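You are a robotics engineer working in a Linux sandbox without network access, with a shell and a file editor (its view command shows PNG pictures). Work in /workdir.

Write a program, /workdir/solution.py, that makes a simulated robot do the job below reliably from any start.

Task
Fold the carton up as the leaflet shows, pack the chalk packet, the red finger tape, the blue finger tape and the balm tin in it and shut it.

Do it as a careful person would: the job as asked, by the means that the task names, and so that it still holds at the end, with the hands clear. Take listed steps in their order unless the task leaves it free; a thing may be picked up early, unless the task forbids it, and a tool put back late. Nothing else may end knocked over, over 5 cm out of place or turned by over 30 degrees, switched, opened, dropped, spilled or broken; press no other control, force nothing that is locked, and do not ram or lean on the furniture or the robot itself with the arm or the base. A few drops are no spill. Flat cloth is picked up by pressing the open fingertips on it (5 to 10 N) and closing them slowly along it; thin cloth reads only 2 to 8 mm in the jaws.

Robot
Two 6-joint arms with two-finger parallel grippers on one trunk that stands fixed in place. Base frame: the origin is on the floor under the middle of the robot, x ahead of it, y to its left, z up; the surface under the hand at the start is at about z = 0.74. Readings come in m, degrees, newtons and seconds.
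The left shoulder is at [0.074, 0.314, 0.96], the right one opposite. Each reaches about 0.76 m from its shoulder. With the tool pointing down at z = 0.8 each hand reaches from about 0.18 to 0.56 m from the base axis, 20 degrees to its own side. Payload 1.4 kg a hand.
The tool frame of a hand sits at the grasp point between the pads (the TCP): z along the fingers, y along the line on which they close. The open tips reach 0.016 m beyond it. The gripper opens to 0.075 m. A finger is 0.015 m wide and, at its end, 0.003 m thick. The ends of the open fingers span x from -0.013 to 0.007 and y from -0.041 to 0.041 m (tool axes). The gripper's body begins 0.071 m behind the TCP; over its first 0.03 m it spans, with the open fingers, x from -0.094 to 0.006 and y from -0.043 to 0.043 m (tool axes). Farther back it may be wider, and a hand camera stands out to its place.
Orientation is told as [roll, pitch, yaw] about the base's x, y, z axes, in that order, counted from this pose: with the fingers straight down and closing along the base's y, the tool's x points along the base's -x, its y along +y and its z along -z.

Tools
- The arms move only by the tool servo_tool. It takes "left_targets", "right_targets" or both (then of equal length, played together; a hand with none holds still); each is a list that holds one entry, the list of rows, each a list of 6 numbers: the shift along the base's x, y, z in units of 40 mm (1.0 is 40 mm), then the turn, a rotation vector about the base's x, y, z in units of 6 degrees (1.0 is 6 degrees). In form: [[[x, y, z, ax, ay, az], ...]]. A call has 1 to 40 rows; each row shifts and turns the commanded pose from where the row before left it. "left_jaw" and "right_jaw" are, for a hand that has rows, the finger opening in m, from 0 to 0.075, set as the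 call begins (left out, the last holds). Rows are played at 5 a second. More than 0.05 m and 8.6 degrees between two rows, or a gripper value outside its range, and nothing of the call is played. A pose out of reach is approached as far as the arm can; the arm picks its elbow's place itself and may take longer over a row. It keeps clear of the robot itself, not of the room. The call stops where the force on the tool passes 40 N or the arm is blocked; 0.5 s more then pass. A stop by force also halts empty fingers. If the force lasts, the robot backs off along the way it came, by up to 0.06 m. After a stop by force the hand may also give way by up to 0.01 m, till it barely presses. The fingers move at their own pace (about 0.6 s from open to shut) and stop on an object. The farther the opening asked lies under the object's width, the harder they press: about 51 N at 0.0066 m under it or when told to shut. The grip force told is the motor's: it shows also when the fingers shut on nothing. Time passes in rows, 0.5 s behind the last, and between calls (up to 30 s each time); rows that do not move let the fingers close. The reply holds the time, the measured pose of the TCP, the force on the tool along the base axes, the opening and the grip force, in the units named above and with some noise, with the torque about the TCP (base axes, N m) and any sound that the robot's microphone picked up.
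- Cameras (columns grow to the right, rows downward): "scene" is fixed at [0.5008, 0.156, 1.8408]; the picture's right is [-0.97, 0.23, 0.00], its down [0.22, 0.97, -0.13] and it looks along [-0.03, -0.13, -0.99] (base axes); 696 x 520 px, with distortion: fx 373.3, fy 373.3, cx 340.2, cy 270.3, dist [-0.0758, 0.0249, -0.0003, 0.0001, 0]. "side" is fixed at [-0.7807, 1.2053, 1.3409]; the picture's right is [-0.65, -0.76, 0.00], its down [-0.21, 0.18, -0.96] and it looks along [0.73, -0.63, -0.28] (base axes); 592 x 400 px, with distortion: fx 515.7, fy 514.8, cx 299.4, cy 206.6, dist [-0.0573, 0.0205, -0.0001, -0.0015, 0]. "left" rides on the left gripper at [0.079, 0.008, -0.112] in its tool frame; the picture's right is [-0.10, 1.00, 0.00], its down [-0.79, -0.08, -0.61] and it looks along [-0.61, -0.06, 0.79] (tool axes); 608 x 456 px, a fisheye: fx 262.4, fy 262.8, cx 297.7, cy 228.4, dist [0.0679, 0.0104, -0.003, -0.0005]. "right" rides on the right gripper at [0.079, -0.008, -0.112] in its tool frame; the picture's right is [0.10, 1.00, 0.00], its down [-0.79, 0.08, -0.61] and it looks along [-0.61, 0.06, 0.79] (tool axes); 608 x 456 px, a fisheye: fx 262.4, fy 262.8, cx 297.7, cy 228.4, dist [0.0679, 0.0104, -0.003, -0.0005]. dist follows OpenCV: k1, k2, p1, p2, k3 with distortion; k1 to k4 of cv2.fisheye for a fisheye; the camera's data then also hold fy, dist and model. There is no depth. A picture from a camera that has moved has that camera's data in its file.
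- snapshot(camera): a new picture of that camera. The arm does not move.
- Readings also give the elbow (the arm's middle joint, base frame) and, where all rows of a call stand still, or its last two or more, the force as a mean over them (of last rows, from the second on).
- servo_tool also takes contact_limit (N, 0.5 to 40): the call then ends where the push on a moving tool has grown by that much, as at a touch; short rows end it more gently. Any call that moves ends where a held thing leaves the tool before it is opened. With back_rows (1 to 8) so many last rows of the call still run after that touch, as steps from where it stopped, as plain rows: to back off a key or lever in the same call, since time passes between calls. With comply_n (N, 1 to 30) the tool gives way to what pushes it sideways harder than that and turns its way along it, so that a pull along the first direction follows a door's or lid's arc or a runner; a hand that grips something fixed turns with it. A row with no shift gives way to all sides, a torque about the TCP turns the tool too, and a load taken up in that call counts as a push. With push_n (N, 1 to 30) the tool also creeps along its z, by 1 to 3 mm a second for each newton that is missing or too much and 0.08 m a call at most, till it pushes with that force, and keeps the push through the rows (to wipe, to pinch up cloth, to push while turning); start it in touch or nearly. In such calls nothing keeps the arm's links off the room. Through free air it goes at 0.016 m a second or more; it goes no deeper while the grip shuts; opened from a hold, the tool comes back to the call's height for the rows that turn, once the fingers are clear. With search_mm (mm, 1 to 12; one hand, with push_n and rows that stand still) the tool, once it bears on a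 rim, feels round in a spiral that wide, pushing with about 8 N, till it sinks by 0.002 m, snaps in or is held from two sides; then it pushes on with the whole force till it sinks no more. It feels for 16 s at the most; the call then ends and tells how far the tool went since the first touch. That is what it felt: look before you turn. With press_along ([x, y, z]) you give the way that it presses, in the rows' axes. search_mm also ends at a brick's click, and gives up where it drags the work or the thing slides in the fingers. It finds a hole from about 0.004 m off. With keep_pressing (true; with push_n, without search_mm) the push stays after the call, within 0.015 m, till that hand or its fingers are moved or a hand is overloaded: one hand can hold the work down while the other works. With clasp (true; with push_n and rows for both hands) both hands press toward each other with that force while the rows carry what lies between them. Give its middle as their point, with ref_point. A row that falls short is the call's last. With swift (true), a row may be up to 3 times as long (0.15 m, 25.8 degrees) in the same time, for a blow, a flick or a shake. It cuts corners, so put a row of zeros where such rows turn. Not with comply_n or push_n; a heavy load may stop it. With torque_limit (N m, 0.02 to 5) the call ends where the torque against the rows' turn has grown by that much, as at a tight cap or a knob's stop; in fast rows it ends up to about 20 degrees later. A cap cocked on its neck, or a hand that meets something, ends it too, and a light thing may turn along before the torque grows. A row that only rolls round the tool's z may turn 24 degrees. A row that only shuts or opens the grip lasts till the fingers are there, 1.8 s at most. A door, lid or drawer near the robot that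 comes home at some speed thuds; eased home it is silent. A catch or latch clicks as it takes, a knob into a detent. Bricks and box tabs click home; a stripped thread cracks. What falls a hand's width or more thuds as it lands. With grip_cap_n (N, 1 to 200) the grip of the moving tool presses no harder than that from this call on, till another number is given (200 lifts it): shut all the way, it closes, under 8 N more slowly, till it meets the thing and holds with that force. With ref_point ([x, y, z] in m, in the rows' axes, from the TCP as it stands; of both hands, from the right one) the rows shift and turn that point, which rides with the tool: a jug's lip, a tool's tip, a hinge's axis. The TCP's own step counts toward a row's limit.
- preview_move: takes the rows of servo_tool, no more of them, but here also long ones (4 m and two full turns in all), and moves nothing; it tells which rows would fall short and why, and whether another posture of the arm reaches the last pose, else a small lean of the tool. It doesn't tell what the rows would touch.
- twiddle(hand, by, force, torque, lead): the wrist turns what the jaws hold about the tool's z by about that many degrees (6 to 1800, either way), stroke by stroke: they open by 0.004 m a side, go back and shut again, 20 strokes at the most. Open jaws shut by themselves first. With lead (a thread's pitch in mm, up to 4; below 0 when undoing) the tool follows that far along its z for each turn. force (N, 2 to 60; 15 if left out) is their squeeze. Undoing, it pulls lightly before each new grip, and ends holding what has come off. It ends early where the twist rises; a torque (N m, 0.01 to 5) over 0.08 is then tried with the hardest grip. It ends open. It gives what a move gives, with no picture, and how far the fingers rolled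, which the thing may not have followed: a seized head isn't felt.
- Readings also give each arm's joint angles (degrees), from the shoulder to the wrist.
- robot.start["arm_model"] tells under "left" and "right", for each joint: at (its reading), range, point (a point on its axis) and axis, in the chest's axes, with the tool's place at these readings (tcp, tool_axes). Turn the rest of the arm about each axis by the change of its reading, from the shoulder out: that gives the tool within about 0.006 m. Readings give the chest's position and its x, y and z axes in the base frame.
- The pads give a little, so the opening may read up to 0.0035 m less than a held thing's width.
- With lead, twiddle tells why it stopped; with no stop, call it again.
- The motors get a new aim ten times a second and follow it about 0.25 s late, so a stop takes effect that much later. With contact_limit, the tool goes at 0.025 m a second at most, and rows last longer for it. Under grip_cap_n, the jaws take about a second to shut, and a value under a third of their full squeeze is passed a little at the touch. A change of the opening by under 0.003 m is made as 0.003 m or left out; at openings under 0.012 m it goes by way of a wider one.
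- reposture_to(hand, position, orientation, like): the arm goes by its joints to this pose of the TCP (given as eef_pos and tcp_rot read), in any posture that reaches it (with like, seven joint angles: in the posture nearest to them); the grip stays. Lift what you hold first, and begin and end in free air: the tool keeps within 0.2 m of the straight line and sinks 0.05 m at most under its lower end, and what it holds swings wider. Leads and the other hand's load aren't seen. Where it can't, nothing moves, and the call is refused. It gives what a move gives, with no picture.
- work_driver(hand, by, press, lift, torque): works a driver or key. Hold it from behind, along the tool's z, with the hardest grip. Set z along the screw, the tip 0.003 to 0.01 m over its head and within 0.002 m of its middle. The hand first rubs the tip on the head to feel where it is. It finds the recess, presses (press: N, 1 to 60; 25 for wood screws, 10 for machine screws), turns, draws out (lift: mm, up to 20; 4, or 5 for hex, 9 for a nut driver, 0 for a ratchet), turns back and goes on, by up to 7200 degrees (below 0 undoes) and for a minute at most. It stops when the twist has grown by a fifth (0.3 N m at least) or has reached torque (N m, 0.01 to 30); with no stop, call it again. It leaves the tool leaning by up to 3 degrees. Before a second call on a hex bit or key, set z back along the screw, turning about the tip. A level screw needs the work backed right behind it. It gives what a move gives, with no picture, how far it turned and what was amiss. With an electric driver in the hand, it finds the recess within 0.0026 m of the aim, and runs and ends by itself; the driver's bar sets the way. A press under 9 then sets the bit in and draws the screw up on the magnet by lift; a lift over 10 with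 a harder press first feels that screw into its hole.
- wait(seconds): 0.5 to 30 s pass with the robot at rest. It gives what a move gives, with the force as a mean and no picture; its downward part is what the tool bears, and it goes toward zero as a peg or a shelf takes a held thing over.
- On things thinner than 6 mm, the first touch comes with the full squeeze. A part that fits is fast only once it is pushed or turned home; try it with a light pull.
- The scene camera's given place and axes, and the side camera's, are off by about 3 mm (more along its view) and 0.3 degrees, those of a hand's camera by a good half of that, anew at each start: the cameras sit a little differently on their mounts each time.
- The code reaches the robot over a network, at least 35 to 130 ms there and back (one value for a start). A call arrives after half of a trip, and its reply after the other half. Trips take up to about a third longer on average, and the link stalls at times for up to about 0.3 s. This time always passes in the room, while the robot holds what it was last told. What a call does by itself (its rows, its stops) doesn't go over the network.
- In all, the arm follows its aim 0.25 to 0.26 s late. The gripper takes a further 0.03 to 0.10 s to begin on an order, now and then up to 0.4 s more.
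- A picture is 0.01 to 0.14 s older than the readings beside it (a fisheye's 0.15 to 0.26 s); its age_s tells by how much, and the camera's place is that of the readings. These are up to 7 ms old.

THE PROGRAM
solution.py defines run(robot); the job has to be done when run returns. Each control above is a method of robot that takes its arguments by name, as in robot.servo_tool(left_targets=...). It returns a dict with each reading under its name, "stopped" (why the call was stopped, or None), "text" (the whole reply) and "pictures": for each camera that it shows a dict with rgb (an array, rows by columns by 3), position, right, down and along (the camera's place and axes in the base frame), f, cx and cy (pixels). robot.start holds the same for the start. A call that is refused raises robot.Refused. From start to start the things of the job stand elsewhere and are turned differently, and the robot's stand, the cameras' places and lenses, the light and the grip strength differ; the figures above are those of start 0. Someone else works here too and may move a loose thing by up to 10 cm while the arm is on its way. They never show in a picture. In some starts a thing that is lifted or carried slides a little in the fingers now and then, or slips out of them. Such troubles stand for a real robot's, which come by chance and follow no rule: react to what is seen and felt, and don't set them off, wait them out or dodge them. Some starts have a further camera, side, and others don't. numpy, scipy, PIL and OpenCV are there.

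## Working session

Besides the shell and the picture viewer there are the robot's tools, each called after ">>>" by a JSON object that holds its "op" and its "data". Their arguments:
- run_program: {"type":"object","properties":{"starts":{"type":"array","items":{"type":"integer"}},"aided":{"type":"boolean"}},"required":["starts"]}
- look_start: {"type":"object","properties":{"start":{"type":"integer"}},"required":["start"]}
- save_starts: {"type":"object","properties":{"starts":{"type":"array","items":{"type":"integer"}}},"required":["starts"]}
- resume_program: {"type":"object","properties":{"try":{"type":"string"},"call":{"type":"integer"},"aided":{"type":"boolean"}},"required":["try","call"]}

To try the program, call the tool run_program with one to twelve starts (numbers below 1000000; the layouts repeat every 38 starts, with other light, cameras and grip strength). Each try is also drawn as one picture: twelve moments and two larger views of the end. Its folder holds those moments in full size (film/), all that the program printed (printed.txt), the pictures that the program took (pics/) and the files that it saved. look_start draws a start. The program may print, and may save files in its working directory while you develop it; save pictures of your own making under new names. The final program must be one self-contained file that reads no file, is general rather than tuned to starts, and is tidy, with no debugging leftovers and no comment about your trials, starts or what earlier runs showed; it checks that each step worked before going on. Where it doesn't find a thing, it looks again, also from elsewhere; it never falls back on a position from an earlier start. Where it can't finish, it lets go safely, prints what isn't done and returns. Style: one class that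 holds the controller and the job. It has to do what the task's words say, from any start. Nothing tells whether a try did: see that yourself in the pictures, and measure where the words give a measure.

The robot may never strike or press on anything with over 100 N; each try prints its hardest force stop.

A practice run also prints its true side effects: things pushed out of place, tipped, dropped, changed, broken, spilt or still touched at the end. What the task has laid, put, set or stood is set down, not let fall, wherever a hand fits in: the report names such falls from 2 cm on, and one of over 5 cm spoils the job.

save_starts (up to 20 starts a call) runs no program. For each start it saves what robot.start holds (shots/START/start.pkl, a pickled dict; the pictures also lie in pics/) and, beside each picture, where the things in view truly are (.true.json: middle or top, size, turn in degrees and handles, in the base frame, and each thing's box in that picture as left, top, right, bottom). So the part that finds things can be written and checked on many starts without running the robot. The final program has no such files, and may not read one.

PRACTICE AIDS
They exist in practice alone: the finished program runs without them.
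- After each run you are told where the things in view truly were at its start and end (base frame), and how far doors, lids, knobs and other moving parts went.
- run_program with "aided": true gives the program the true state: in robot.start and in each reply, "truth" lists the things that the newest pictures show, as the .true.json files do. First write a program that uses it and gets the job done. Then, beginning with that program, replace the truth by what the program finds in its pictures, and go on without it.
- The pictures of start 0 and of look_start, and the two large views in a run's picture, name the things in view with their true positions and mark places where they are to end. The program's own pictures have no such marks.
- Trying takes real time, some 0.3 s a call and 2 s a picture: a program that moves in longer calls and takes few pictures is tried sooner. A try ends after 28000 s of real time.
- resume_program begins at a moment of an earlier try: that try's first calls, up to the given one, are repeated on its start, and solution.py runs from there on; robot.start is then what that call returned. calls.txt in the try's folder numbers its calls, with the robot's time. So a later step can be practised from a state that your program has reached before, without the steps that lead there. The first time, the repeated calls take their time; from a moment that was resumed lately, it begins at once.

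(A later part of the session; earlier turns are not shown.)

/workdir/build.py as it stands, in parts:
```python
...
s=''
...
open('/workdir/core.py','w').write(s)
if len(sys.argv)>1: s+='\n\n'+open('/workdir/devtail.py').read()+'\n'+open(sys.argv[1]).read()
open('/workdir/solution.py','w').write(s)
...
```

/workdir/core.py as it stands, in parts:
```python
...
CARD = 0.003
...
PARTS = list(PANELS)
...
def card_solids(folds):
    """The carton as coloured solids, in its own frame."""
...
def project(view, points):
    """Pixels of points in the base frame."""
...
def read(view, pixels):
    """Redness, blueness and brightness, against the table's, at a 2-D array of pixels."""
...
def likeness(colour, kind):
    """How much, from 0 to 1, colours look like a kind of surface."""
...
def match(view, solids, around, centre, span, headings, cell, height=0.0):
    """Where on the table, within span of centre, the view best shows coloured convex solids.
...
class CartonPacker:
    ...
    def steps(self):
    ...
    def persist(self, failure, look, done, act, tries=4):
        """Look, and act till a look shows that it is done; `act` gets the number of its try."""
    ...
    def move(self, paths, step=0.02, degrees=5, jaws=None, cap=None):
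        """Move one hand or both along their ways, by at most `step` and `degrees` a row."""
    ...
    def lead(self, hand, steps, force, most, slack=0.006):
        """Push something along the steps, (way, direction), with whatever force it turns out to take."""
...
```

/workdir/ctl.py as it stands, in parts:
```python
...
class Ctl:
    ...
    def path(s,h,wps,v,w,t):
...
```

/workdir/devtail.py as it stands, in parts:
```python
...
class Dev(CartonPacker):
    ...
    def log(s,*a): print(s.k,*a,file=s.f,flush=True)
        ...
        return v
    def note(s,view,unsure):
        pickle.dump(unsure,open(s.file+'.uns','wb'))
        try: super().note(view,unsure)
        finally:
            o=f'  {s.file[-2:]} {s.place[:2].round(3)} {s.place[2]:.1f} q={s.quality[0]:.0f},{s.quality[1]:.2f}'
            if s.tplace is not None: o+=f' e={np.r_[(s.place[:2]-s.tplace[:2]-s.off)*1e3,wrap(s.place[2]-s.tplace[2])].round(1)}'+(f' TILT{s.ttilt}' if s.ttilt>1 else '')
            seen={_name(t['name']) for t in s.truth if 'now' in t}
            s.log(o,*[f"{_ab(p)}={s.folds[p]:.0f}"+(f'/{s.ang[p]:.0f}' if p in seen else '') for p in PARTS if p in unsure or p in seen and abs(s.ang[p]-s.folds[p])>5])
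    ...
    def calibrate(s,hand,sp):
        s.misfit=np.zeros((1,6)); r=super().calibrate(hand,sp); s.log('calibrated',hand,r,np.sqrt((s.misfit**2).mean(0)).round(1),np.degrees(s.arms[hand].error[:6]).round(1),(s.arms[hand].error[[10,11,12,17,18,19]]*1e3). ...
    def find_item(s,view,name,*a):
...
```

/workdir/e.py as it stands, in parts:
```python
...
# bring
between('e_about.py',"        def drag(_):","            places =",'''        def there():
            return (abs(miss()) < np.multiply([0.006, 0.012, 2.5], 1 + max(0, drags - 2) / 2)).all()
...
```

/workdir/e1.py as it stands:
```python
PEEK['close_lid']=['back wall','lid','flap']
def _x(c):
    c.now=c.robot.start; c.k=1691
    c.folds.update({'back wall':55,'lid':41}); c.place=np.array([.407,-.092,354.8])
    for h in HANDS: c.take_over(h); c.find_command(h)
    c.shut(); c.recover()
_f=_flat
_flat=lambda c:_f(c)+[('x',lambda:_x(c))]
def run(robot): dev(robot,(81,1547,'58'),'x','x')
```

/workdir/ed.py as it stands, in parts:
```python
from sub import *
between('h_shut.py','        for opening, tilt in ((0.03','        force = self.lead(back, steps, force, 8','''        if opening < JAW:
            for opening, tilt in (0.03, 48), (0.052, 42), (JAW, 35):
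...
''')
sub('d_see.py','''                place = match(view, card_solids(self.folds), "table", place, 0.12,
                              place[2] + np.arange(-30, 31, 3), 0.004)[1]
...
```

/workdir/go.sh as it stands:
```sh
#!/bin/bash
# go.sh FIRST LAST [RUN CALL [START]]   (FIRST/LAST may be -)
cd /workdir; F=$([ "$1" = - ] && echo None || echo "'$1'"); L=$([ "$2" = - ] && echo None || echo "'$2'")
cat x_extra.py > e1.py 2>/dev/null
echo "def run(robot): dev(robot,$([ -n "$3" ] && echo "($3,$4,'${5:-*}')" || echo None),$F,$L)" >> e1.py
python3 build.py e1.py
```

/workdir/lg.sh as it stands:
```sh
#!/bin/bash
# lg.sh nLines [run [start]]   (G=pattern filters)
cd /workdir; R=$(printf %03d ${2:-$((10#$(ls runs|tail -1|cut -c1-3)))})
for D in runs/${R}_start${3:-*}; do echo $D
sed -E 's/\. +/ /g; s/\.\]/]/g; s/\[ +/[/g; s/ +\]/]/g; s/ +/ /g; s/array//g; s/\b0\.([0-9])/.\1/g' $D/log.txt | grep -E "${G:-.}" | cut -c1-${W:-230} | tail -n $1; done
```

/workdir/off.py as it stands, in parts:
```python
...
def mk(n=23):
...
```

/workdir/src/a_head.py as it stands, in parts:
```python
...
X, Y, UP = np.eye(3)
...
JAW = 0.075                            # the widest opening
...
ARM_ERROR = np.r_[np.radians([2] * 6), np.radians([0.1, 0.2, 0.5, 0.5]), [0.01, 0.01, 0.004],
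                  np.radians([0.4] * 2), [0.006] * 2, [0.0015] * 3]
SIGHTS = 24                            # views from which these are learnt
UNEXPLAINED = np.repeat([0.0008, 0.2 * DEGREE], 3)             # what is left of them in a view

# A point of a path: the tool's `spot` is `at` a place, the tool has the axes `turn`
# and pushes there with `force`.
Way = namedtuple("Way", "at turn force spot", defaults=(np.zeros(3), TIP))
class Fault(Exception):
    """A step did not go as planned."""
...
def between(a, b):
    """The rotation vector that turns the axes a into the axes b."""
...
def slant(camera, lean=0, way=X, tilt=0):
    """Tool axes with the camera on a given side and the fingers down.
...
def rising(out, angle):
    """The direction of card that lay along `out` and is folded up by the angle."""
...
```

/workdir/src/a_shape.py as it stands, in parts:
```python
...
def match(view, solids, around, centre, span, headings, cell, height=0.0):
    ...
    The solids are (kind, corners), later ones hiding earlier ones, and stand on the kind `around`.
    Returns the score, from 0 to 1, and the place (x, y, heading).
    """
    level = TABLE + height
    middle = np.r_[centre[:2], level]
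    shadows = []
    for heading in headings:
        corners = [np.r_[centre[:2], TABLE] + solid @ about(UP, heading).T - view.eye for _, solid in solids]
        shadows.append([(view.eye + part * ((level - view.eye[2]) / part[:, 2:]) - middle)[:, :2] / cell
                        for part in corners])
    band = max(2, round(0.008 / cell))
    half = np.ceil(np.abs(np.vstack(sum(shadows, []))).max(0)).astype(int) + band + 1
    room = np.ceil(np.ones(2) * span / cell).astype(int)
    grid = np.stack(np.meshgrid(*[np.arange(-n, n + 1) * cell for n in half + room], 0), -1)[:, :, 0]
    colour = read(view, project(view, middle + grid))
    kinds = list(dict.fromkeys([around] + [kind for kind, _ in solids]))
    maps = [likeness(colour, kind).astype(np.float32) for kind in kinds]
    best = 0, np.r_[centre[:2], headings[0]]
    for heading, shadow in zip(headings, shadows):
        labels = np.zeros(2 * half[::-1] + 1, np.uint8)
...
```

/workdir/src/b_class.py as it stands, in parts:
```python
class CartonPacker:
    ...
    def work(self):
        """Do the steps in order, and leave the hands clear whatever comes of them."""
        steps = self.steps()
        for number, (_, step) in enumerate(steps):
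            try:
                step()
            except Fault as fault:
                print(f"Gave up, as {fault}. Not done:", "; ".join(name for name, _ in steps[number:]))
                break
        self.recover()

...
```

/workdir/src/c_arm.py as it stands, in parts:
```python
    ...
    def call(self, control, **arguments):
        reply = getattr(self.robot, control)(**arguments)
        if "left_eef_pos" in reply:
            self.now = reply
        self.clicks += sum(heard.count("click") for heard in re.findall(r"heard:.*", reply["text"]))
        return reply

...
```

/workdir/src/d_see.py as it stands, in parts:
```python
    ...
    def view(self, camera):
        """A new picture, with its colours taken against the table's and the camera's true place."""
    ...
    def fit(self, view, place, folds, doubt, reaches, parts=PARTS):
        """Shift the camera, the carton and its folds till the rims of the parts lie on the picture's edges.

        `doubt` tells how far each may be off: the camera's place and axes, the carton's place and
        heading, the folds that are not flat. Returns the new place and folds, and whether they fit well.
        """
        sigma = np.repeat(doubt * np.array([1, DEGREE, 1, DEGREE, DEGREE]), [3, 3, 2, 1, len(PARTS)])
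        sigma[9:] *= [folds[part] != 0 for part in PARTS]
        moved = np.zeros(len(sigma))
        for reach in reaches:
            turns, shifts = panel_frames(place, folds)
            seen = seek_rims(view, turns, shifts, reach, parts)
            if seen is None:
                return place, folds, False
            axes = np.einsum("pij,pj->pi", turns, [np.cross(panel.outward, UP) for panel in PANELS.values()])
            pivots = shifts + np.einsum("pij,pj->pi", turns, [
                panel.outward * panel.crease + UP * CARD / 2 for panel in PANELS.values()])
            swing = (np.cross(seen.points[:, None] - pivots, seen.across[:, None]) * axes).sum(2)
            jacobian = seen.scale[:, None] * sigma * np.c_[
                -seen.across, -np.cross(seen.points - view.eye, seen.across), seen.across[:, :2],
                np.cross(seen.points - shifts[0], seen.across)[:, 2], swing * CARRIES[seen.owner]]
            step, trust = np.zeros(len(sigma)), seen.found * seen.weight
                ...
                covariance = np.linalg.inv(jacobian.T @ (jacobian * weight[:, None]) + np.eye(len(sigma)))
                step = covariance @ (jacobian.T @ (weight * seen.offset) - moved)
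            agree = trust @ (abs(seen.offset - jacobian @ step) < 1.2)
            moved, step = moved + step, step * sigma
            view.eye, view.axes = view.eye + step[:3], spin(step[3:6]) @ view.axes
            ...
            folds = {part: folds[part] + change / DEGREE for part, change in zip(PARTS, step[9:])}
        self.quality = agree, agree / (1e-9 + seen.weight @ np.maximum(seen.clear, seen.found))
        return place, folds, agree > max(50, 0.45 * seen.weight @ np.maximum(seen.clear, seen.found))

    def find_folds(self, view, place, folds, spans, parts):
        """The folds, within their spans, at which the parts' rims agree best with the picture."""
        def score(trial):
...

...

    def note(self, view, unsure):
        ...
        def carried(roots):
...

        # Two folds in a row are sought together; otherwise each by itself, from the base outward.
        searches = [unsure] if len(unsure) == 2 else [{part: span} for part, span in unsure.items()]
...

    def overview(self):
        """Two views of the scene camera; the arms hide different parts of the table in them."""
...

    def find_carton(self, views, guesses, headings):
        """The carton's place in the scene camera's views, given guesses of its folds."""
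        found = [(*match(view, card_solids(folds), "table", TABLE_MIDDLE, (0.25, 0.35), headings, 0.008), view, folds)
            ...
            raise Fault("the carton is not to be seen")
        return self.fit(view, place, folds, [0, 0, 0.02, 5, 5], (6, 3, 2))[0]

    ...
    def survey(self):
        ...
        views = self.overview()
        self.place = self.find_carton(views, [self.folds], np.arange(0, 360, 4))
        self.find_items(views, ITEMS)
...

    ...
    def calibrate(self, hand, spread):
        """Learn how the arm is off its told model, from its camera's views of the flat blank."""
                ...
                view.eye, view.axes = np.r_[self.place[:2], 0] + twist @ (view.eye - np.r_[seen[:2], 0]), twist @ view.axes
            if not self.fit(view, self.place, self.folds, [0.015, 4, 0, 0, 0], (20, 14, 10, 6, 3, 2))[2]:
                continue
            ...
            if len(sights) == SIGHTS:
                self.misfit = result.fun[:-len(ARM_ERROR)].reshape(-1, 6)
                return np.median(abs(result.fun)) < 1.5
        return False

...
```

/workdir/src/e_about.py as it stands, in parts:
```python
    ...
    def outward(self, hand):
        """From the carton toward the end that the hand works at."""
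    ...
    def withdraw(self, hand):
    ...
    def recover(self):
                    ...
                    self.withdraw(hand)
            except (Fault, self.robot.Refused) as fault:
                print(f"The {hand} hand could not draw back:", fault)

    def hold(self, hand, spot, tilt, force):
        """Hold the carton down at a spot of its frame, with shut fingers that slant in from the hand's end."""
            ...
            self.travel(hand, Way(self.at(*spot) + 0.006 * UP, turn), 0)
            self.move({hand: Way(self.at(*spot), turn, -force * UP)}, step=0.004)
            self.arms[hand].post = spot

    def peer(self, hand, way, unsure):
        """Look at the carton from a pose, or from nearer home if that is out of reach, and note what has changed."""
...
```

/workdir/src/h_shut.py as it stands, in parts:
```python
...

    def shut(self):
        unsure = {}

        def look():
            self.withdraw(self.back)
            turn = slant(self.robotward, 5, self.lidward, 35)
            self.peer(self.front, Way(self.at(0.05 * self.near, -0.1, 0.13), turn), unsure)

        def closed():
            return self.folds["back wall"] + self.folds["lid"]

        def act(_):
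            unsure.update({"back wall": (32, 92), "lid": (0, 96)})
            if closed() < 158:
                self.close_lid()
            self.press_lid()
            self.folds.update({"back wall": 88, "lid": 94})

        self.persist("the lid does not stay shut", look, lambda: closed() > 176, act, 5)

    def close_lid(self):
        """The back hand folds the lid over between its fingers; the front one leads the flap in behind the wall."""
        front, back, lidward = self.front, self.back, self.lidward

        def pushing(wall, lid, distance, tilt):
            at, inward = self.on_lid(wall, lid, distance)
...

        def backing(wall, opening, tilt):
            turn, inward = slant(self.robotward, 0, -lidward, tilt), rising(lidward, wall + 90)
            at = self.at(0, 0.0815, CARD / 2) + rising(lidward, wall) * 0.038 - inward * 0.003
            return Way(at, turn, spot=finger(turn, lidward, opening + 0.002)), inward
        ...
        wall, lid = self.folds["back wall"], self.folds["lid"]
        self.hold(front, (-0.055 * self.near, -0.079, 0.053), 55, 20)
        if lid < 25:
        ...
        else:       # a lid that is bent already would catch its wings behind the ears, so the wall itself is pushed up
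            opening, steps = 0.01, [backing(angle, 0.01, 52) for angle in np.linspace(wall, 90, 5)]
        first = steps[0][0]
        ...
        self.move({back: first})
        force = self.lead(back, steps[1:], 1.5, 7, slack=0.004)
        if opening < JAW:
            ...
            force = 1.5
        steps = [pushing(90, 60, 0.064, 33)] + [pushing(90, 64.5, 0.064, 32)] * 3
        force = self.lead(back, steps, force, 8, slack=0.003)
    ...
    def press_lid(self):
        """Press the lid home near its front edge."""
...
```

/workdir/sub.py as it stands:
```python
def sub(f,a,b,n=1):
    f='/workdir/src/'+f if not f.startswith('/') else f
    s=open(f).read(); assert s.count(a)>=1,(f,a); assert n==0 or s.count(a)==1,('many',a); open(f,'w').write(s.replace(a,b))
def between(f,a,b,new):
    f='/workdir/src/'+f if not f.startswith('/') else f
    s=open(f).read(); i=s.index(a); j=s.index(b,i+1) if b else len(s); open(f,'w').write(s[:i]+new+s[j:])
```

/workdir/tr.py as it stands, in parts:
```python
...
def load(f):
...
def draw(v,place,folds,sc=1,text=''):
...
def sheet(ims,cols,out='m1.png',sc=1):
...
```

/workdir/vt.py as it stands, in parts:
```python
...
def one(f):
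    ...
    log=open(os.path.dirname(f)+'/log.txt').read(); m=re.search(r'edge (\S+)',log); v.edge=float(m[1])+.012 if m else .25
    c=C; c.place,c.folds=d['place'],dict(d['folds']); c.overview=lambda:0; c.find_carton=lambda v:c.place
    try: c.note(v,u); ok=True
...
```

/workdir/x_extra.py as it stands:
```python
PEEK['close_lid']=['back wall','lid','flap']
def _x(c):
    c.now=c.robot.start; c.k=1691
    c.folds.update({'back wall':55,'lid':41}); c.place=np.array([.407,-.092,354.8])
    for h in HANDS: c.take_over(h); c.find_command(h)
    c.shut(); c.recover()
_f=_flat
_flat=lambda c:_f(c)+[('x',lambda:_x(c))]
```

```bash
cd /workdir && python3 - <<'E'
from sub import *
sub('d_see.py','''heading, the folds that are not flat. Returns the new place and folds, and whether they fit well.''','''heading, the folds that are not flat. Returns the new place and folds, and the share of the rims that fit.''')
sub('d_see.py','return place, folds, False','return place, folds, 0')
between('d_see.py','        self.quality = agree','    def find_folds','''        return place, folds, agree / max(110, seen.weight @ np.maximum(seen.clear, seen.found))

''')
between('d_see.py','        # Two folds in a row are sought','    def overview','''        def sought(place):
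            view.eye, view.axes = camera
            place, folds, _ = self.fit(view, place, self.folds, [0.001, 0.2, 0.015, 4, 2], (16, 10, 6, 3), sure)
            for number, spans in enumerate(searches):
                later = carried([part for others in searches[number + 1:] for part in others])
                folds = self.find_folds(view, place, folds, spans, [part for part in carried(spans) if part not in later])
            view.eye, view.axes = camera
            return *self.fit(view, place, folds, [0.001, 0.2, 0.005, 1, 4], (6, 4, 3, 2)), view.eye, view.axes

        # Two folds in a row are sought together; otherwise each by itself, from the base outward.
        searches = [unsure] if len(unsure) == 2 else [{part: span} for part, span in unsure.items()]
        sure = [part for part in PARTS if part not in carried(unsure)]
        guesses = self.folds, {**self.folds, **{part: np.mean(span) for part, span in unsure.items()}}
        camera, headings = (view.eye, view.axes), self.place[2] + np.arange(-36, 37, 3)
        best = sought(self.place)
        if best[2] < 0.56:
            view.eye, view.axes = camera
            wide = max((match(view, card_solids(guess), "table", self.place, 0.14, headings, 0.004) for guess in guesses),
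                       key=lambda entry: entry[0])[1]
            best = max(best, sought(wide), key=lambda entry: entry[2])
        if best[2] < FAIR_FIT:
            self.place = self.find_carton(self.overview(), guesses, headings)
            raise Fault("the carton does not look as expected")
        self.place, self.folds, _, view.eye, view.axes = best

''')
sub('d_see.py','if not self.fit(view, self.place, self.folds, [0.015, 4, 0, 0, 0], (20, 14, 10, 6, 3, 2))[2]:','if self.fit(view, self.place, self.folds, [0.015, 4, 0, 0, 0], (20, 14, 10, 6, 3, 2))[2] < FAIR_FIT:')
sub('d_see.py','''                self.misfit = result.fun[:-len(ARM_ERROR)].reshape(-1, 6)
''','')
sub('a_head.py','''# A point of a path''','''FAIR_FIT = 0.46                        # the least share of the carton's rims that a view must bear out

# A point of a path''')
sub('a_head.py','''# what is left of them in a view

FAIR''','''# what is left of them in a view
FAIR''')
sub('/workdir/devtail.py',"    def note(s,view,unsure):","""    def fit(s,*a,**k):
        r=super().fit(*a,**k); s.quality=0,r[2]; return r
    def note(s,view,unsure):""")
sub('/workdir/devtail.py',"q={s.quality[0]:.0f},{s.quality[1]:.2f}","q={s.quality[1]:.2f}")
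sub('/workdir/devtail.py',"s.misfit=np.zeros((1,6)); r=super().calibrate(hand,sp); s.log('calibrated',hand,r,np.sqrt((s.misfit**2).mean(0)).round(1),","r=super().calibrate(hand,sp); s.log('calibrated',hand,r,")
sub('/workdir/vt.py',"c.overview=lambda:0; c.find_carton=lambda v:c.place","c.overview=lambda:0; c.find_carton=lambda *v:c.place\n    def fit(*a):\n        r=type(c).fit(c,*a); c.quality=0,r[2]; return r\n    c.fit=fit")
# shut
sub('e_about.py','''    def hold(self, hand, spot, tilt, force):''','''    def hold(self, hand, spot, tilt, force, inward=0):''')
sub('e_about.py','Way(self.at(*spot), turn, -force * UP)}, step=0.004)','Way(self.at(*spot), turn, -force * UP - inward * self.outward(hand))}, step=0.004)')
between('h_shut.py','    def shut(self):','    def close_lid','''    def shut(self):
        unsure = {}

        def look():
            self.withdraw(self.back)
            turn = slant(self.robotward, 5, self.lidward, 35)
            self.inside = self.peer(self.front, Way(self.at(0.05 * self.near, -0.1, 0.13), turn), unsure)

        def closed():
            return self.folds["back wall"] + self.folds["lid"]

        def covered():
            top = np.array([[self.at(x, y, 0.05) for x in np.arange(-0.08, 0.08, 0.004)] for y in np.arange(-0.07, 0.07, 0.004)])
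            return likeness(read(self.inside, project(self.inside, top)), "blue").mean() < 0.01

        def act(_):
            unsure.update({"back wall": (32, 92), "lid": (0, 96)})
            if closed() < 158:
                self.close_lid()
            self.press_lid()
            self.folds.update({"back wall": 88, "lid": 94})

        self.persist("the lid does not stay shut", look, lambda: closed() > 176 and covered(), act, 5)

''')
sub('h_shut.py','''        def backing(wall, opening, tilt):
            turn, inward = slant(self.robotward, 0, -lidward, tilt), rising(lidward, wall + 90)
            at = self.at(0, 0.0815, CARD / 2) + rising(lidward, wall) * 0.038 - inward * 0.003''','''        def backing(wall, opening=0, tilt=56):
            turn, inward = slant(self.robotward, 0, -lidward, tilt), rising(lidward, wall + 90)
            at = self.at(0, 0.0815, CARD / 2) + rising(lidward, wall) * 0.038 - inward * 0.003''')
sub('h_shut.py','0.053), 55, 20)','0.053), 55, 20, inward=3)')
sub('h_shut.py','opening, steps = 0.01, [backing(angle, 0.01, 52) for angle in np.linspace(wall, 90, 5)]','opening, steps = 0, [backing(angle) for angle in np.linspace(wall, 87, 5)]')
between('h_shut.py','        force = self.lead(back, steps[1:], 1.5, 7','        steps = [pushing(90, 60','''        force = self.lead(back, steps[1:], 1.5, 7 if opening else 5, slack=0.004)
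        if not opening:
            for opening, tilt, share in (0.025, 56, 0.8), (0.05, 56, 0.7), (JAW, 54, 0.7), (JAW, 42, 0.4):
                self.move({back: backing(87, opening, tilt)[0]._replace(force=-share * force * lidward)}, jaws={back: opening})
            force = 1.5
''')
E
python3 build.py && cat build.py | head -30; cat off.py | head -30; time python3 vt.py "0[89][0189]_*"
```

```text
# python3 build.py [experiment file]  -> solution.py (with dev tail when an experiment is given)
import sys,glob
s=''
for f in sorted(glob.glob('/workdir/src/*.py')):
    t=open(f).read().strip('\n')
    s+=('' if not s else '\n\n' if t.startswith('    ') else '\n\n\n')+t
s+='\n'
open('/workdir/core.py','w').write(s)
if len(sys.argv)>1: s+='\n\n'+open('/workdir/devtail.py').read()+'\n'+open(sys.argv[1]).read()
open('/workdir/solution.py','w').write(s)
compile(s,'solution.py','exec')
import pickle,sys
sys.path.insert(0,'/workdir')
from core import *
np.set_printoptions(precision=3,suppress=True,linewidth=200)
def mk(n=23):
    class R: start=pickle.load(open(f'/workdir/shots/{n}/start.pkl','rb'))
    return CartonPacker(R)
def feas(c,h,ways):
    q=c.posture(h,ways[0]); m=99; el=0; px=9
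    for w in ways:
        if q is None: return None
        q=c.solve(h,w.at-w.turn@w.spot,w.turn,q)
        if q is None: return None
        L=c.arms[h].limits; m=min(m,np.degrees(np.minimum(q-L[:,0],L[:,1]-q))[[0,1,3,4,5]].min()); el=max(el,np.degrees(q[2]))
        p,R=c.chain(h,q)[:2]; px=min(px,*[(p+R@v)[0] for v in([-.044,.075,-.09],[-.044,-.075,-.09],[.1,0,-.12])])
    return round(m),round(el),round(px,2)
def feas(c,h,ways):
    q=c.posture(h,ways[0]); m=99; el=999; px=9
    for w in ways:
        if q is None: return None
        q=c.solve(h,w.at-w.turn@w.spot,w.turn,q)
        if q is None: return None
        L=c.arms[h].limits; m=min(m,np.degrees(np.minimum(q-L[:,0],L[:,1]-q))[[0,1,3,4,5]].min()); el=min(el,np.degrees(q[2]))
        p,R=c.chain(h,q)[:2]; px=min(px,*[(p+R@v)[0] for v in([-.044,.075,-.09],[-.044,-.075,-.09],[.1,0,-.12])])
    return f'{m:.0f},{el:.0f},{px:.2f}'multiprocessing.pool.RemoteTraceback: 
"""
Traceback (most recent call last):
  File "/workdir/vt.py", line 14, in one
    try: c.note(v,u); ok=True
         ~~~~~~^^^^^
  File "/workdir/core.py", line 801, in note
    wide = max((match(view, card_solids(guess), "table", self.place, 0.14, headings, 0.004) for guess in guesses),
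           ~~~^^^^^^^^^^^^^^^^^^^^^^^^^^^^^^^^^^^^^^^^^^^^^^^^^^^^^^^^^^^^^^^^^^^^^^^^^^^^^^^^^^^^^^^^^^^^^^^^^^^^
  File "/workdir/core.py", line 801, in <genexpr>
    wide = max((match(view, card_solids(guess), "table", self.place, 0.14, headings, 0.004) for guess in guesses),
                ~~~~~^^^^^^^^^^^^^^^^^^^^^^^^^^^^^^^^^^^^^^^^^^^^^^^^^^^^^^^^^^^^^^^^^^^^^^
  File "/workdir/core.py", line 343, in match
    grid = np.stack(np.meshgrid(*[np.arange(-n, n + 1) * cell for n in half + room], 0), -1)[:, :, 0]
                    ~~~~~~~~~~~^^^^^^^^^^^^^^^^^^^^^^^^^^^^^^^^^^^^^^^^^^^^^^^^^^^^^^^^
numpy._core._exceptions._ArrayMemoryError: Unable to allocate 188. GiB for an array with shape (259885, 97213, 1) and data type float64
"""

The above exception was the direct cause of the following exception:

Traceback (most recent call last):
  File "/workdir/vt.py", line 21, in <module>
    R=[r for r in Pool().map(one,sorted(glob.glob(f'runs/{sys.argv[1]}/p*.uns'))) if r]
                  ~~~~~~~~~~^^^^^^^^^^^^^^^^^^^^^^^^^^^^^^^^^^^^^^^^^^^^^^^^^^^^^
numpy._core._exceptions._ArrayMemoryError: Unable to allocate 188. GiB for an array with shape (259885, 97213, 1) and data type float64

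real	1m17.544s
user	2m23.485s
sys	0m1.310s
```

```bash
cd /workdir && python3 - <<'E'
from sub import *
sub('a_shape.py','''        shadows.append([(view.eye + part * ((level - view.eye[2]) / part[:, 2:]) - middle)[:, :2] / cell
                        for part in corners])
''','''        shadows.append([(view.eye + part / np.maximum(part[:, 2:] / (level - view.eye[2]), 0.1) - middle)[:, :2] / cell
                        for part in corners])
''')
sub('a_shape.py','''    half = np.ceil(np.abs(np.vstack(sum(shadows, []))).max(0)).astype(int) + band + 1''','''    half = np.ceil(np.abs(np.vstack(sum(shadows, []))).max(0).clip(0, 0.4 / cell)).astype(int) + band + 1''')
sub('c_arm.py','''        reply = getattr(self.robot, control)(**arguments)
''','''        try:
            reply = getattr(self.robot, control)(**arguments)
        except self.robot.Refused as refusal:
            raise Fault(f"{control} was refused: {refusal}") from refusal
''')
sub('b_class.py','except (Fault, self.robot.Refused) as fault','except Fault as fault')
sub('e_about.py','except (Fault, self.robot.Refused) as fault','except Fault as fault')
E
python3 build.py; time python3 vt.py "0[89][0189]_*"
```

```text
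279 n 325 med 1.35 >4: 108 >8: 81 q [0.09 0.58 0.71]
080:38/p0845le  0,0.78 iw=18/10
080:42/p0651ri  0,0.60 ls=33/24
080:42/p1090ri  0,0.77 iw=22/12
080:42/p1437le  0,0.53 bw=48/-0
080:43/p0582le  0,0.56 rs=30/95 rfe=10/-42
080:43/p0915le  0,0.68 iw=13/4
080:43/p0943le  0,0.64 iw=21/10
080:43/p0966le  0,0.73 iw=23/13
080:43/p1173ri  0,0.78 rw=16/27
080:43/p1199ri  0,0.70 rw=110/48
081:42/p1151ri  0,0.87 iw=40/109
081:42/p1185ri  0,0.86 iw=44/102
081:43/p0526le  0,0.59 rs=31/22
081:43/p0851le  0,0.67 iw=20/11
081:43/p0892le  0,0.76 iw=32/108
081:43/p0929le  0,0.76 iw=29/109
081:43/p0966le  0,0.76 iw=32/109
081:43/p1003le  0,0.77 iw=24/100
081:47/p0484le  0,0.74 ls=27/11
081:47/p0521le  0,0.63 ls=29/9 lfe=-34/0 lbe=-30/0
081:47/p0552le  0,0.63 ls=30/9 lfe=-34/0 lbe=-30/0
081:47/p0583le  0,0.63 ls=29/9 lfe=-34/0 lbe=-30/0
081:47/p0614le  0,0.64 ls=29/9 lfe=-32/0 lbe=-30/0
081:47/p0645le  0,0.64 ls=28/9 lfe=-32/0 lbe=-30/0
081:47/p0676le  0,0.64 ls=29/9 lfe=-34/0 lbe=-30/0
081:47/p0707le  0,0.63 ls=29/9 lfe=-32/0 lbe=-30/0
081:47/p0738le  0,0.63 ls=29/9 lfe=-32/0 lbe=-30/0
081:47/p0769le  0,0.63 ls=29/9 lfe=-34/0 lbe=-30/0
081:47/p0800le  0,0.64 ls=28/9 lfe=-34/0 lbe=-30/0
081:47/p0831le  0,0.64 ls=29/9 lfe=-34/0 lbe=-30/0
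081:57/p0880le  0,0.61 iw=19/10
081:57/p0927le  0,0.65 iw=75/20
081:57/p0974le  0,0.58 iw=46/62
081:57/p1008le  0,0.12 iw=47/62
081:57/p1023le  0,0.62 iw=28/49
081:57/p1038le  0,0.65 iw=106/52
081:57/p1072le  0,0.11 iw=101/62
081:57/p1106le  0,0.11 iw=100/62
081:57/p1140le  0,0.10 iw=101/62
081:57/p1174le  0,0.12 iw=101/62
081:57/p1208le  0,0.07 iw=100/62
081:58/p0498ri  0,0.64 ls=33/22
081:58/p0873ri  0,0.69 iw=26/18
081:58/p1691ri FAIL 0,0.39 l=94/47
081:58/p1823ri FAIL 0,0.30 l=94/55
081:58/p1889ri  0,0.65 l=45/55
089:58/p1861ri  0,0.48 bw=29/52 l=69/51
089:58/p1878ri  0,0.50 l=99/51
089:58/p1893ri FAIL 0,0.35 l=94/47
089:58/p1908ri FAIL 0,0.37 bw=88/46 l=94/47
089:58/p1923ri  0,0.07 l=0/47
090:58/p1859ri FAIL 0,0.30 l=94/51
real	1m33.006s
user	3m0.886s
sys	0m1.515s
```

```bash
cd /workdir && cat > t2.py <<'E'
from tr import *
import re
C=mk(); ims=[]
for f in sys.argv[1:]:
    v,d=load(f'runs/{f}.pkl'); u=d['unsure']; c=C; c.place,c.folds=d['place'],dict(d['folds'])
    log=open(os.path.dirname('runs/'+f)+'/log.txt').read()
    cam=v.eye,v.axes
    print(f,'prior',c.place,'true',d['tplace'],u,{k:round(d['ang'][k]) for k in u})
    guesses = c.folds, {**c.folds, **{part: np.mean(span) for part, span in u.items()}}
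    for g in guesses:
        s,p=match(v, card_solids(g), "table", c.place, 0.14, c.place[2] + np.arange(-36, 37, 3), 0.004); print('  match',round(s,2),p)
    c.overview=lambda:0; c.find_carton=lambda *v:c.place
    def fit(*a):
        r=type(c).fit(c,*a); print('   fit',r[0],{k:round(r[1][k]) for k in u},round(r[2],2)); return r
    c.fit=fit
    try: c.note(v,u)
    except Fault: print('FAIL')
    ims.append(draw(v,c.place,c.folds,text=f))
sheet(ims,2,sc=.8)
E
python3 t2.py 081_start58/p1691ri 081_start58/p1823ri 090_start58/p1859ri 089_start58/p1861ri
```

```text
081_start58/p1691ri prior [  0.413  -0.018 355.338] true [ 0.408 -0.089 -5.   ] {'back wall': (32, 92), 'lid': (0, 96)} {'back wall': 90, 'lid': 47}
  match 0.6 [  0.409  -0.086 355.338]
  match 0.65 [  0.405  -0.11  355.338]
   fit [  0.415  -0.028 352.197] {'back wall': 88, 'lid': 94} 0.26
   fit [  0.416  -0.029 351.636] {'back wall': 91, 'lid': 15} 0.32
   fit [  0.407  -0.099 354.912] {'back wall': 88, 'lid': 94} 0.38
   fit [  0.407  -0.094 354.695] {'back wall': 45, 'lid': 53} 0.39
FAIL
081_start58/p1823ri prior [  0.407  -0.092 354.805] true [ 0.404 -0.162 -6.   ] {'back wall': (32, 92), 'lid': (0, 96)} {'back wall': 87, 'lid': 55}
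  match 0.53 [  0.407  -0.16  354.805]
  match 0.64 [  0.455   0.048 342.805]
   fit [  0.413  -0.1   352.295] {'back wall': 88, 'lid': 94} 0.3
   fit [  0.412  -0.099 352.782] {'back wall': 76, 'lid': 64} 0.25
   fit [  0.466   0.051 337.957] {'back wall': 88, 'lid': 94} 0.34
   fit [  0.465   0.052 338.109] {'back wall': 32, 'lid': 92} 0.3
FAIL
090_start58/p1859ri prior [  0.409  -0.093 354.578] true [ 0.4  -0.14 -2.  ] {'back wall': (32, 92), 'lid': (0, 96)} {'back wall': 87, 'lid': 51}
  match 0.57 [  0.405  -0.137 360.578]
  match 0.65 [  0.401  -0.153 360.578]
   fit [  0.401  -0.091 352.549] {'back wall': 88, 'lid': 94} 0.26
   fit [  0.401  -0.093 352.737] {'back wall': 91, 'lid': 19} 0.33
   fit [  0.391  -0.151 360.094] {'back wall': 88, 'lid': 94} 0.36
   fit [  0.392  -0.149 359.959] {'back wall': 84, 'lid': 23} 0.3
FAIL
089_start58/p1861ri prior [  0.409  -0.093 354.579] true [ 0.398 -0.191 -6.   ] {'back wall': (32, 92), 'lid': (0, 96)} {'back wall': 52, 'lid': 51}
  match 0.55 [  0.409  -0.005 360.579]
  match 0.63 [  0.461   0.031 336.579]
   fit [  0.411  -0.102 349.909] {'back wall': 88, 'lid': 94} 0.25
   fit [  0.411  -0.103 349.884] {'back wall': 92, 'lid': 40} 0.16
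   fit [  0.462   0.029 337.611] {'back wall': 88, 'lid': 94} 0.4
   fit [  0.463   0.035 337.985] {'back wall': 29, 'lid': 69} 0.48
```

```bash
cd /workdir && python3 - <<'E'
from sub import *
between('d_see.py','        def sought(place):','    def overview','''        def sought(place, folds):
            view.eye, view.axes = camera
            place, folds, _ = self.fit(view, place, folds, [0.001, 0.2, 0.015, 4, 2], (16, 10, 6, 3), sure)
            for number, spans in enumerate(searches):
                later = carried([part for others in searches[number + 1:] for part in others])
                folds = self.find_folds(view, place, folds, spans, [part for part in carried(spans) if part not in later])
            view.eye, view.axes = camera
            place, folds, share = self.fit(view, place, folds, [0.001, 0.2, 0.005, 1, 4], (6, 4, 3, 2))
            return share - 0.08 * (np.linalg.norm((place - self.place)[:2]) > 0.04), place, folds, view.eye, view.axes

        # Two folds in a row are sought together; otherwise each by itself, from the base outward.
        searches = [unsure] if len(unsure) == 2 else [{part: span} for part, span in unsure.items()]
        sure = [part for part in PARTS if part not in carried(unsure)]
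        guesses = [self.folds] + [{**self.folds, **{part: np.interp(share, [0, 1], span) for part, span in unsure.items()}}
                                  for share in (0.25, 0.45, 0.65) if unsure]
        camera, headings = (view.eye, view.axes), self.place[2] + np.arange(-36, 37, 3)
        best = sought(self.place, self.folds)
        for guess in guesses:
            if best[0] < FAIR_FIT + 0.1:
                view.eye, view.axes = camera
                place = match(view, card_solids(guess), "table", self.place, 0.14, headings, 0.004)[1]
                best = max(best, sought(place, guess), key=lambda entry: entry[0])
        if best[0] < FAIR_FIT:
            self.place, self.folds = self.find_carton(self.overview(), guesses, headings)
            raise Fault("the carton does not look as expected")
        _, self.place, self.folds, view.eye, view.axes = best

''')
sub('d_see.py','''"""The carton's place in the scene camera's views, given guesses of its folds."""''','''"""The carton's place in the scene camera's views, and the best of the guesses of its folds."""''')
sub('d_see.py','''        return self.fit(view, place, folds, [0, 0, 0.02, 5, 5], (6, 3, 2))[0]''','''        return self.fit(view, place, folds, [0, 0, 0.02, 5, 5], (6, 3, 2))[0], folds''')
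sub('d_see.py','self.place = self.find_carton(views, [self.folds], np.arange(0, 360, 4))','self.place = self.find_carton(views, [self.folds], np.arange(0, 360, 4))[0]')
sub('/workdir/t2.py','c.find_carton=lambda *v:c.place','c.find_carton=lambda *v:(c.place,c.folds)')
sub('/workdir/vt.py','c.find_carton=lambda *v:c.place','c.find_carton=lambda *v:(c.place,c.folds)')
E
python3 build.py; python3 t2.py 081_start58/p1691ri 081_start58/p1823ri 090_start58/p1859ri 089_start58/p1861ri | grep -v match
```

```text
081_start58/p1691ri prior [  0.413  -0.018 355.338] true [ 0.408 -0.089 -5.   ] {'back wall': (32, 92), 'lid': (0, 96)} {'back wall': 90, 'lid': 47}
   fit [  0.415  -0.028 352.197] {'back wall': 88, 'lid': 94} 0.26
   fit [  0.416  -0.029 351.636] {'back wall': 91, 'lid': 15} 0.32
   fit [  0.408  -0.091 354.898] {'back wall': 88, 'lid': 94} 0.7
   fit [  0.407  -0.092 354.805] {'back wall': 54, 'lid': 44} 0.64
   fit [  0.408  -0.092 354.704] {'back wall': 47, 'lid': 24} 0.64
   fit [  0.407  -0.092 354.751] {'back wall': 52, 'lid': 45} 0.65
081_start58/p1823ri prior [  0.407  -0.092 354.805] true [ 0.404 -0.162 -6.   ] {'back wall': (32, 92), 'lid': (0, 96)} {'back wall': 87, 'lid': 55}
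   fit [  0.413  -0.1   352.295] {'back wall': 88, 'lid': 94} 0.3
   fit [  0.412  -0.099 352.782] {'back wall': 76, 'lid': 64} 0.25
   fit [  0.404  -0.165 354.304] {'back wall': 88, 'lid': 94} 0.66
   fit [  0.404  -0.165 354.23 ] {'back wall': 63, 'lid': 41} 0.61
   fit [  0.419   0.006 336.621] {'back wall': 47, 'lid': 24} 0.11
   fit [  0.419   0.006 336.662] {'back wall': 56, 'lid': 68} 0.13
   fit [  0.448   0.043 343.67 ] {'back wall': 59, 'lid': 43} 0.07
   fit [  0.452   0.042 343.848] {'back wall': 68, 'lid': 60} 0.12
   fit [  0.426   0.011 359.254] {'back wall': 71, 'lid': 62} 0.07
   fit [  0.426   0.01  359.26 ] {'back wall': 92, 'lid': 20} 0.05
090_start58/p1859ri prior [  0.409  -0.093 354.578] true [ 0.4  -0.14 -2.  ] {'back wall': (32, 92), 'lid': (0, 96)} {'back wall': 87, 'lid': 51}
   fit [  0.401  -0.091 352.549] {'back wall': 88, 'lid': 94} 0.26
   fit [  0.401  -0.093 352.737] {'back wall': 91, 'lid': 19} 0.33
   fit [  0.391  -0.141 360.45 ] {'back wall': 88, 'lid': 94} 0.55
   fit [  0.392  -0.14  360.455] {'back wall': 80, 'lid': 97} 0.45
   fit [  0.395  -0.143 358.417] {'back wall': 47, 'lid': 24} 0.51
   fit [  0.394  -0.143 358.354] {'back wall': 55, 'lid': 48} 0.44
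   fit [  0.391  -0.172 360.249] {'back wall': 59, 'lid': 43} 0.25
   fit [  0.392  -0.172 360.026] {'back wall': 63, 'lid': 40} 0.27
   fit [  0.435   0.054 344.441] {'back wall': 71, 'lid': 62} 0.27
   fit [  0.433   0.051 344.32 ] {'back wall': 81, 'lid': 35} 0.31
FAIL
089_start58/p1861ri prior [  0.409  -0.093 354.579] true [ 0.398 -0.191 -6.   ] {'back wall': (32, 92), 'lid': (0, 96)} {'back wall': 52, 'lid': 51}
   fit [  0.411  -0.102 349.909] {'back wall': 88, 'lid': 94} 0.25
   fit [  0.411  -0.103 349.884] {'back wall': 92, 'lid': 40} 0.16
   fit [  0.397  -0.025 366.819] {'back wall': 88, 'lid': 94} 0.19
   fit [  0.398  -0.024 366.958] {'back wall': 68, 'lid': 96} 0.13
   fit [  0.427   0.011 332.619] {'back wall': 47, 'lid': 24} 0.1
   fit [  0.428   0.013 333.197] {'back wall': 30, 'lid': 68} 0.24
   fit [  0.462   0.029 337.693] {'back wall': 59, 'lid': 43} 0.26
   fit [  0.463   0.035 338.   ] {'back wall': 29, 'lid': 69} 0.49
   fit [  0.396  -0.197 354.36 ] {'back wall': 71, 'lid': 62} 0.4
   fit [  0.398  -0.197 354.543] {'back wall': 54, 'lid': 45} 0.44
FAIL
```

```bash
cd /workdir && ./go.sh x x 81 1547 58
```

```text
(no output)
```

>>> {"op": "resume_program", "data": {"try": "runs/081_start58", "call": 1691, "aided": true}}

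```text
start 58: the program ran to its end; ended at 1993 s after 186 calls; force stops 0; side effects: none; picture: runs/091_start58/film.png
truly, at the start (base frame, m): carton middle [0.471, 0.107, 0.741], turned -12.0 degrees; chalk packet middle [0.651, 0.482, 0.752], turned -173.0 degrees; carton inside top [0.472, 0.108, 0.743], turned -12.0 degrees; finger tape middle [0.516, 0.515, 0.75], turned 69.0 degrees; finger tape middle [0.535, -0.327, 0.75], turned -97.0 degrees; balm tin middle [0.503, -0.155, 0.75], turned 89.0 degrees; carton left back ear middle [0.375, 0.235, 0.741], turned to 0.0 degrees (shut 90.0, open 0.0); carton left front ear middle [0.33, 0.027, 0.741], turned to -0.0 degrees (shut 90.0, open 0.0); carton left side middle [0.353, 0.132, 0.741], turned to 0.0 degrees (shut 90.0, open 0.0); carton left lid wing middle [0.407, 0.336, 0.741], turned to 0.0 degrees (shut 90.0, open 0.0); carton back wall middle [0.494, 0.211, 0.741], turned to -0.0 degrees (shut 90.0, open 0.0); carton inner wall middle [0.437, -0.051, 0.741], turned to 0.0 degrees (shut 90.0, open 0.0); carton lid middle [0.515, 0.309, 0.741], turned to 0.0 degrees (shut 90.0, open 0.0); carton wall top middle [0.443, -0.025, 0.741], turned to -0.0 degrees (shut 90.0, open 0.0); carton front wall middle [0.449, 0.003, 0.741], turned to -0.0 degrees (shut 90.0, open 0.0); carton lid flap middle [0.535, 0.404, 0.741], turned to 0.0 degrees (shut 90.0, open 0.0)
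truly, at the end (base frame, m): chalk packet middle [0.363, -0.115, 0.755], turned 176.0 degrees; carton inside top [0.406, -0.085, 0.743], turned -4.0 degrees; carton wall top middle [0.4, -0.165, 0.79], turned to 91.8 degrees (shut 90.0, open 0.0); carton front wall middle [0.4, -0.168, 0.766], turned to 89.4 degrees (shut 90.0, open 0.0); carton inner wall middle [0.4, -0.161, 0.766], turned to 87.4 degrees (shut 90.0, open 0.0); carton lid flap middle [0.401, -0.157, 0.764], turned to 84.8 degrees (shut 90.0, open 0.0); carton left side middle [0.31, -0.08, 0.766], turned to 91.6 degrees (shut 90.0, open 0.0); carton left lid wing middle [0.314, -0.075, 0.768], turned to 89.9 degrees (shut 90.0, open 0.0); carton lid middle [0.406, -0.08, 0.787], turned to 94.8 degrees (shut 90.0, open 0.0); carton right side middle [0.501, -0.094, 0.766], turned to 91.5 degrees (shut 90.0, open 0.0); carton left back ear middle [0.344, -0.003, 0.765], turned to 89.6 degrees (shut 90.0, open 0.0); carton back wall middle [0.412, -0.004, 0.766], turned to 87.6 degrees (shut 90.0, open 0.0)
truly, parts that move: carton left back ear turns from 90 (shut) to 0 (open) degrees: 0 at the start, 0 to 90.3 on the way, 89.6 at the end; carton left front ear turns from 90 (shut) to 0 (open) degrees: -0 at the start, -0 to -0 on the way, -0 at the end; carton left side turns from 90 (shut) to 0 (open) degrees: 0 at the start, 0 to 91.6 on the way, 91.6 at the end; carton left lid wing turns from 90 (shut) to 0 (open) degrees: 0 at the start, 0 to 89.9 on the way, 89.9 at the end; carton back wall turns from 90 (shut) to 0 (open) degrees: -0 at the start, -0 to 88.9 on the way, 87.6 at the end; carton inner wall turns from 90 (shut) to 0 (open) degrees: 0 at the start, 0 to 89.3 on the way,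 87.4 at the end; carton lid turns from 90 (shut) to 0 (open) degrees: 0 at the start, 0 to 94.8 on the way, 94.8 at the end; carton wall top turns from 90 (shut) to 0 (open) degrees: -0 at the start, -0 to 92.1 on the way, 91.8 at the end
```

```bash
cd /workdir && ./lg.sh 60
```

```text
runs/091_start58
1693 #### shut t=1870 real=1
1702 ri [.409 -.093] 354.6 q=.68 e=[.8 .8 -.4]
1702 > close_lid
1709 ~ bw=51 l=47 f=52 
1720 ~ bw=53 l=47 
1725 ~ bw=62 l=46 
1730 ~ bw=67 l=46 
1735 ~ bw=76 l=46 
1738 ~ bw=87 l=46 f=52 
1741 ~ bw=89 l=49 f=52 
1744 ~ bw=83 l=52 f=52 
1747 ~ bw=83 l=51 f=52 
1750 ~ bw=85 l=56 f=52 
1753 ~ bw=83 l=65 f=52 
1756 ~ bw=83 l=66 f=52 
1759 ~ bw=84 l=67 f=52 
1762 ~ bw=85 l=71 f=52 
1765 ~ bw=85 l=72 f=52 
1768 ~ bw=85 l=72 f=52 
1771 ~ bw=85 l=72 f=52 
1774 ~ bw=85 l=72 f=52 
1777 ~ bw=85 l=72 f=56 
1780 ~ bw=85 l=72 f=66 
1783 ~ bw=85 l=72 f=67 
1786 ~ bw=85 l=72 f=69 
1789 ~ bw=85 l=72 f=71 
1792 ~ bw=85 l=71 f=80 
1795 ~ bw=85 l=71 f=84 
1798 ~ bw=85 l=71 f=85 
1801 ~ bw=84 l=70 f=96 
1804 ~ bw=85 l=71 f=103 
1807 ~ bw=85 l=71 f=103 
1810 ~ bw=85 l=71 f=103 
1813 ~ bw=85 l=71 f=103 
1816 ~ bw=85 l=72 f=103 
1819 ~ bw=85 l=72 f=104 
1822 ~ bw=85 l=73 f=104 
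1825 ~ bw=85 l=73 f=105 
1828 ~ bw=85 l=73 f=105 
1831 ~ bw=85 l=73 f=105 
1833 ~ bw=85 l=73 f=105 
1836 ~ bw=86 l=78 f=109 
1839 ~ bw=86 l=83 f=107 
1841 ~ bw=86 l=83 f=107 
1844 ~ bw=87 l=85 f=105 
1849 ~ bw=88 l=94 f=85 
1851 > press_lid
1872 ri [.406 -.089] 355.8 q=.72 e=[.2 3.6 -.2] bw=86/88 l=93/95 f=60/85
1876 #### end t=1993 real=166
1877 truth {'ls': 92, 'lfe': 90, 'lbe': 90, 'iw': 87, 'wt': 92, 'fw': 89, 'bw': 88, 'lw': 90, 'l': 95, 'rfe': 90, 'f': 85, 'rw': 102, 'rbe': 90, 'rs': 92}
```

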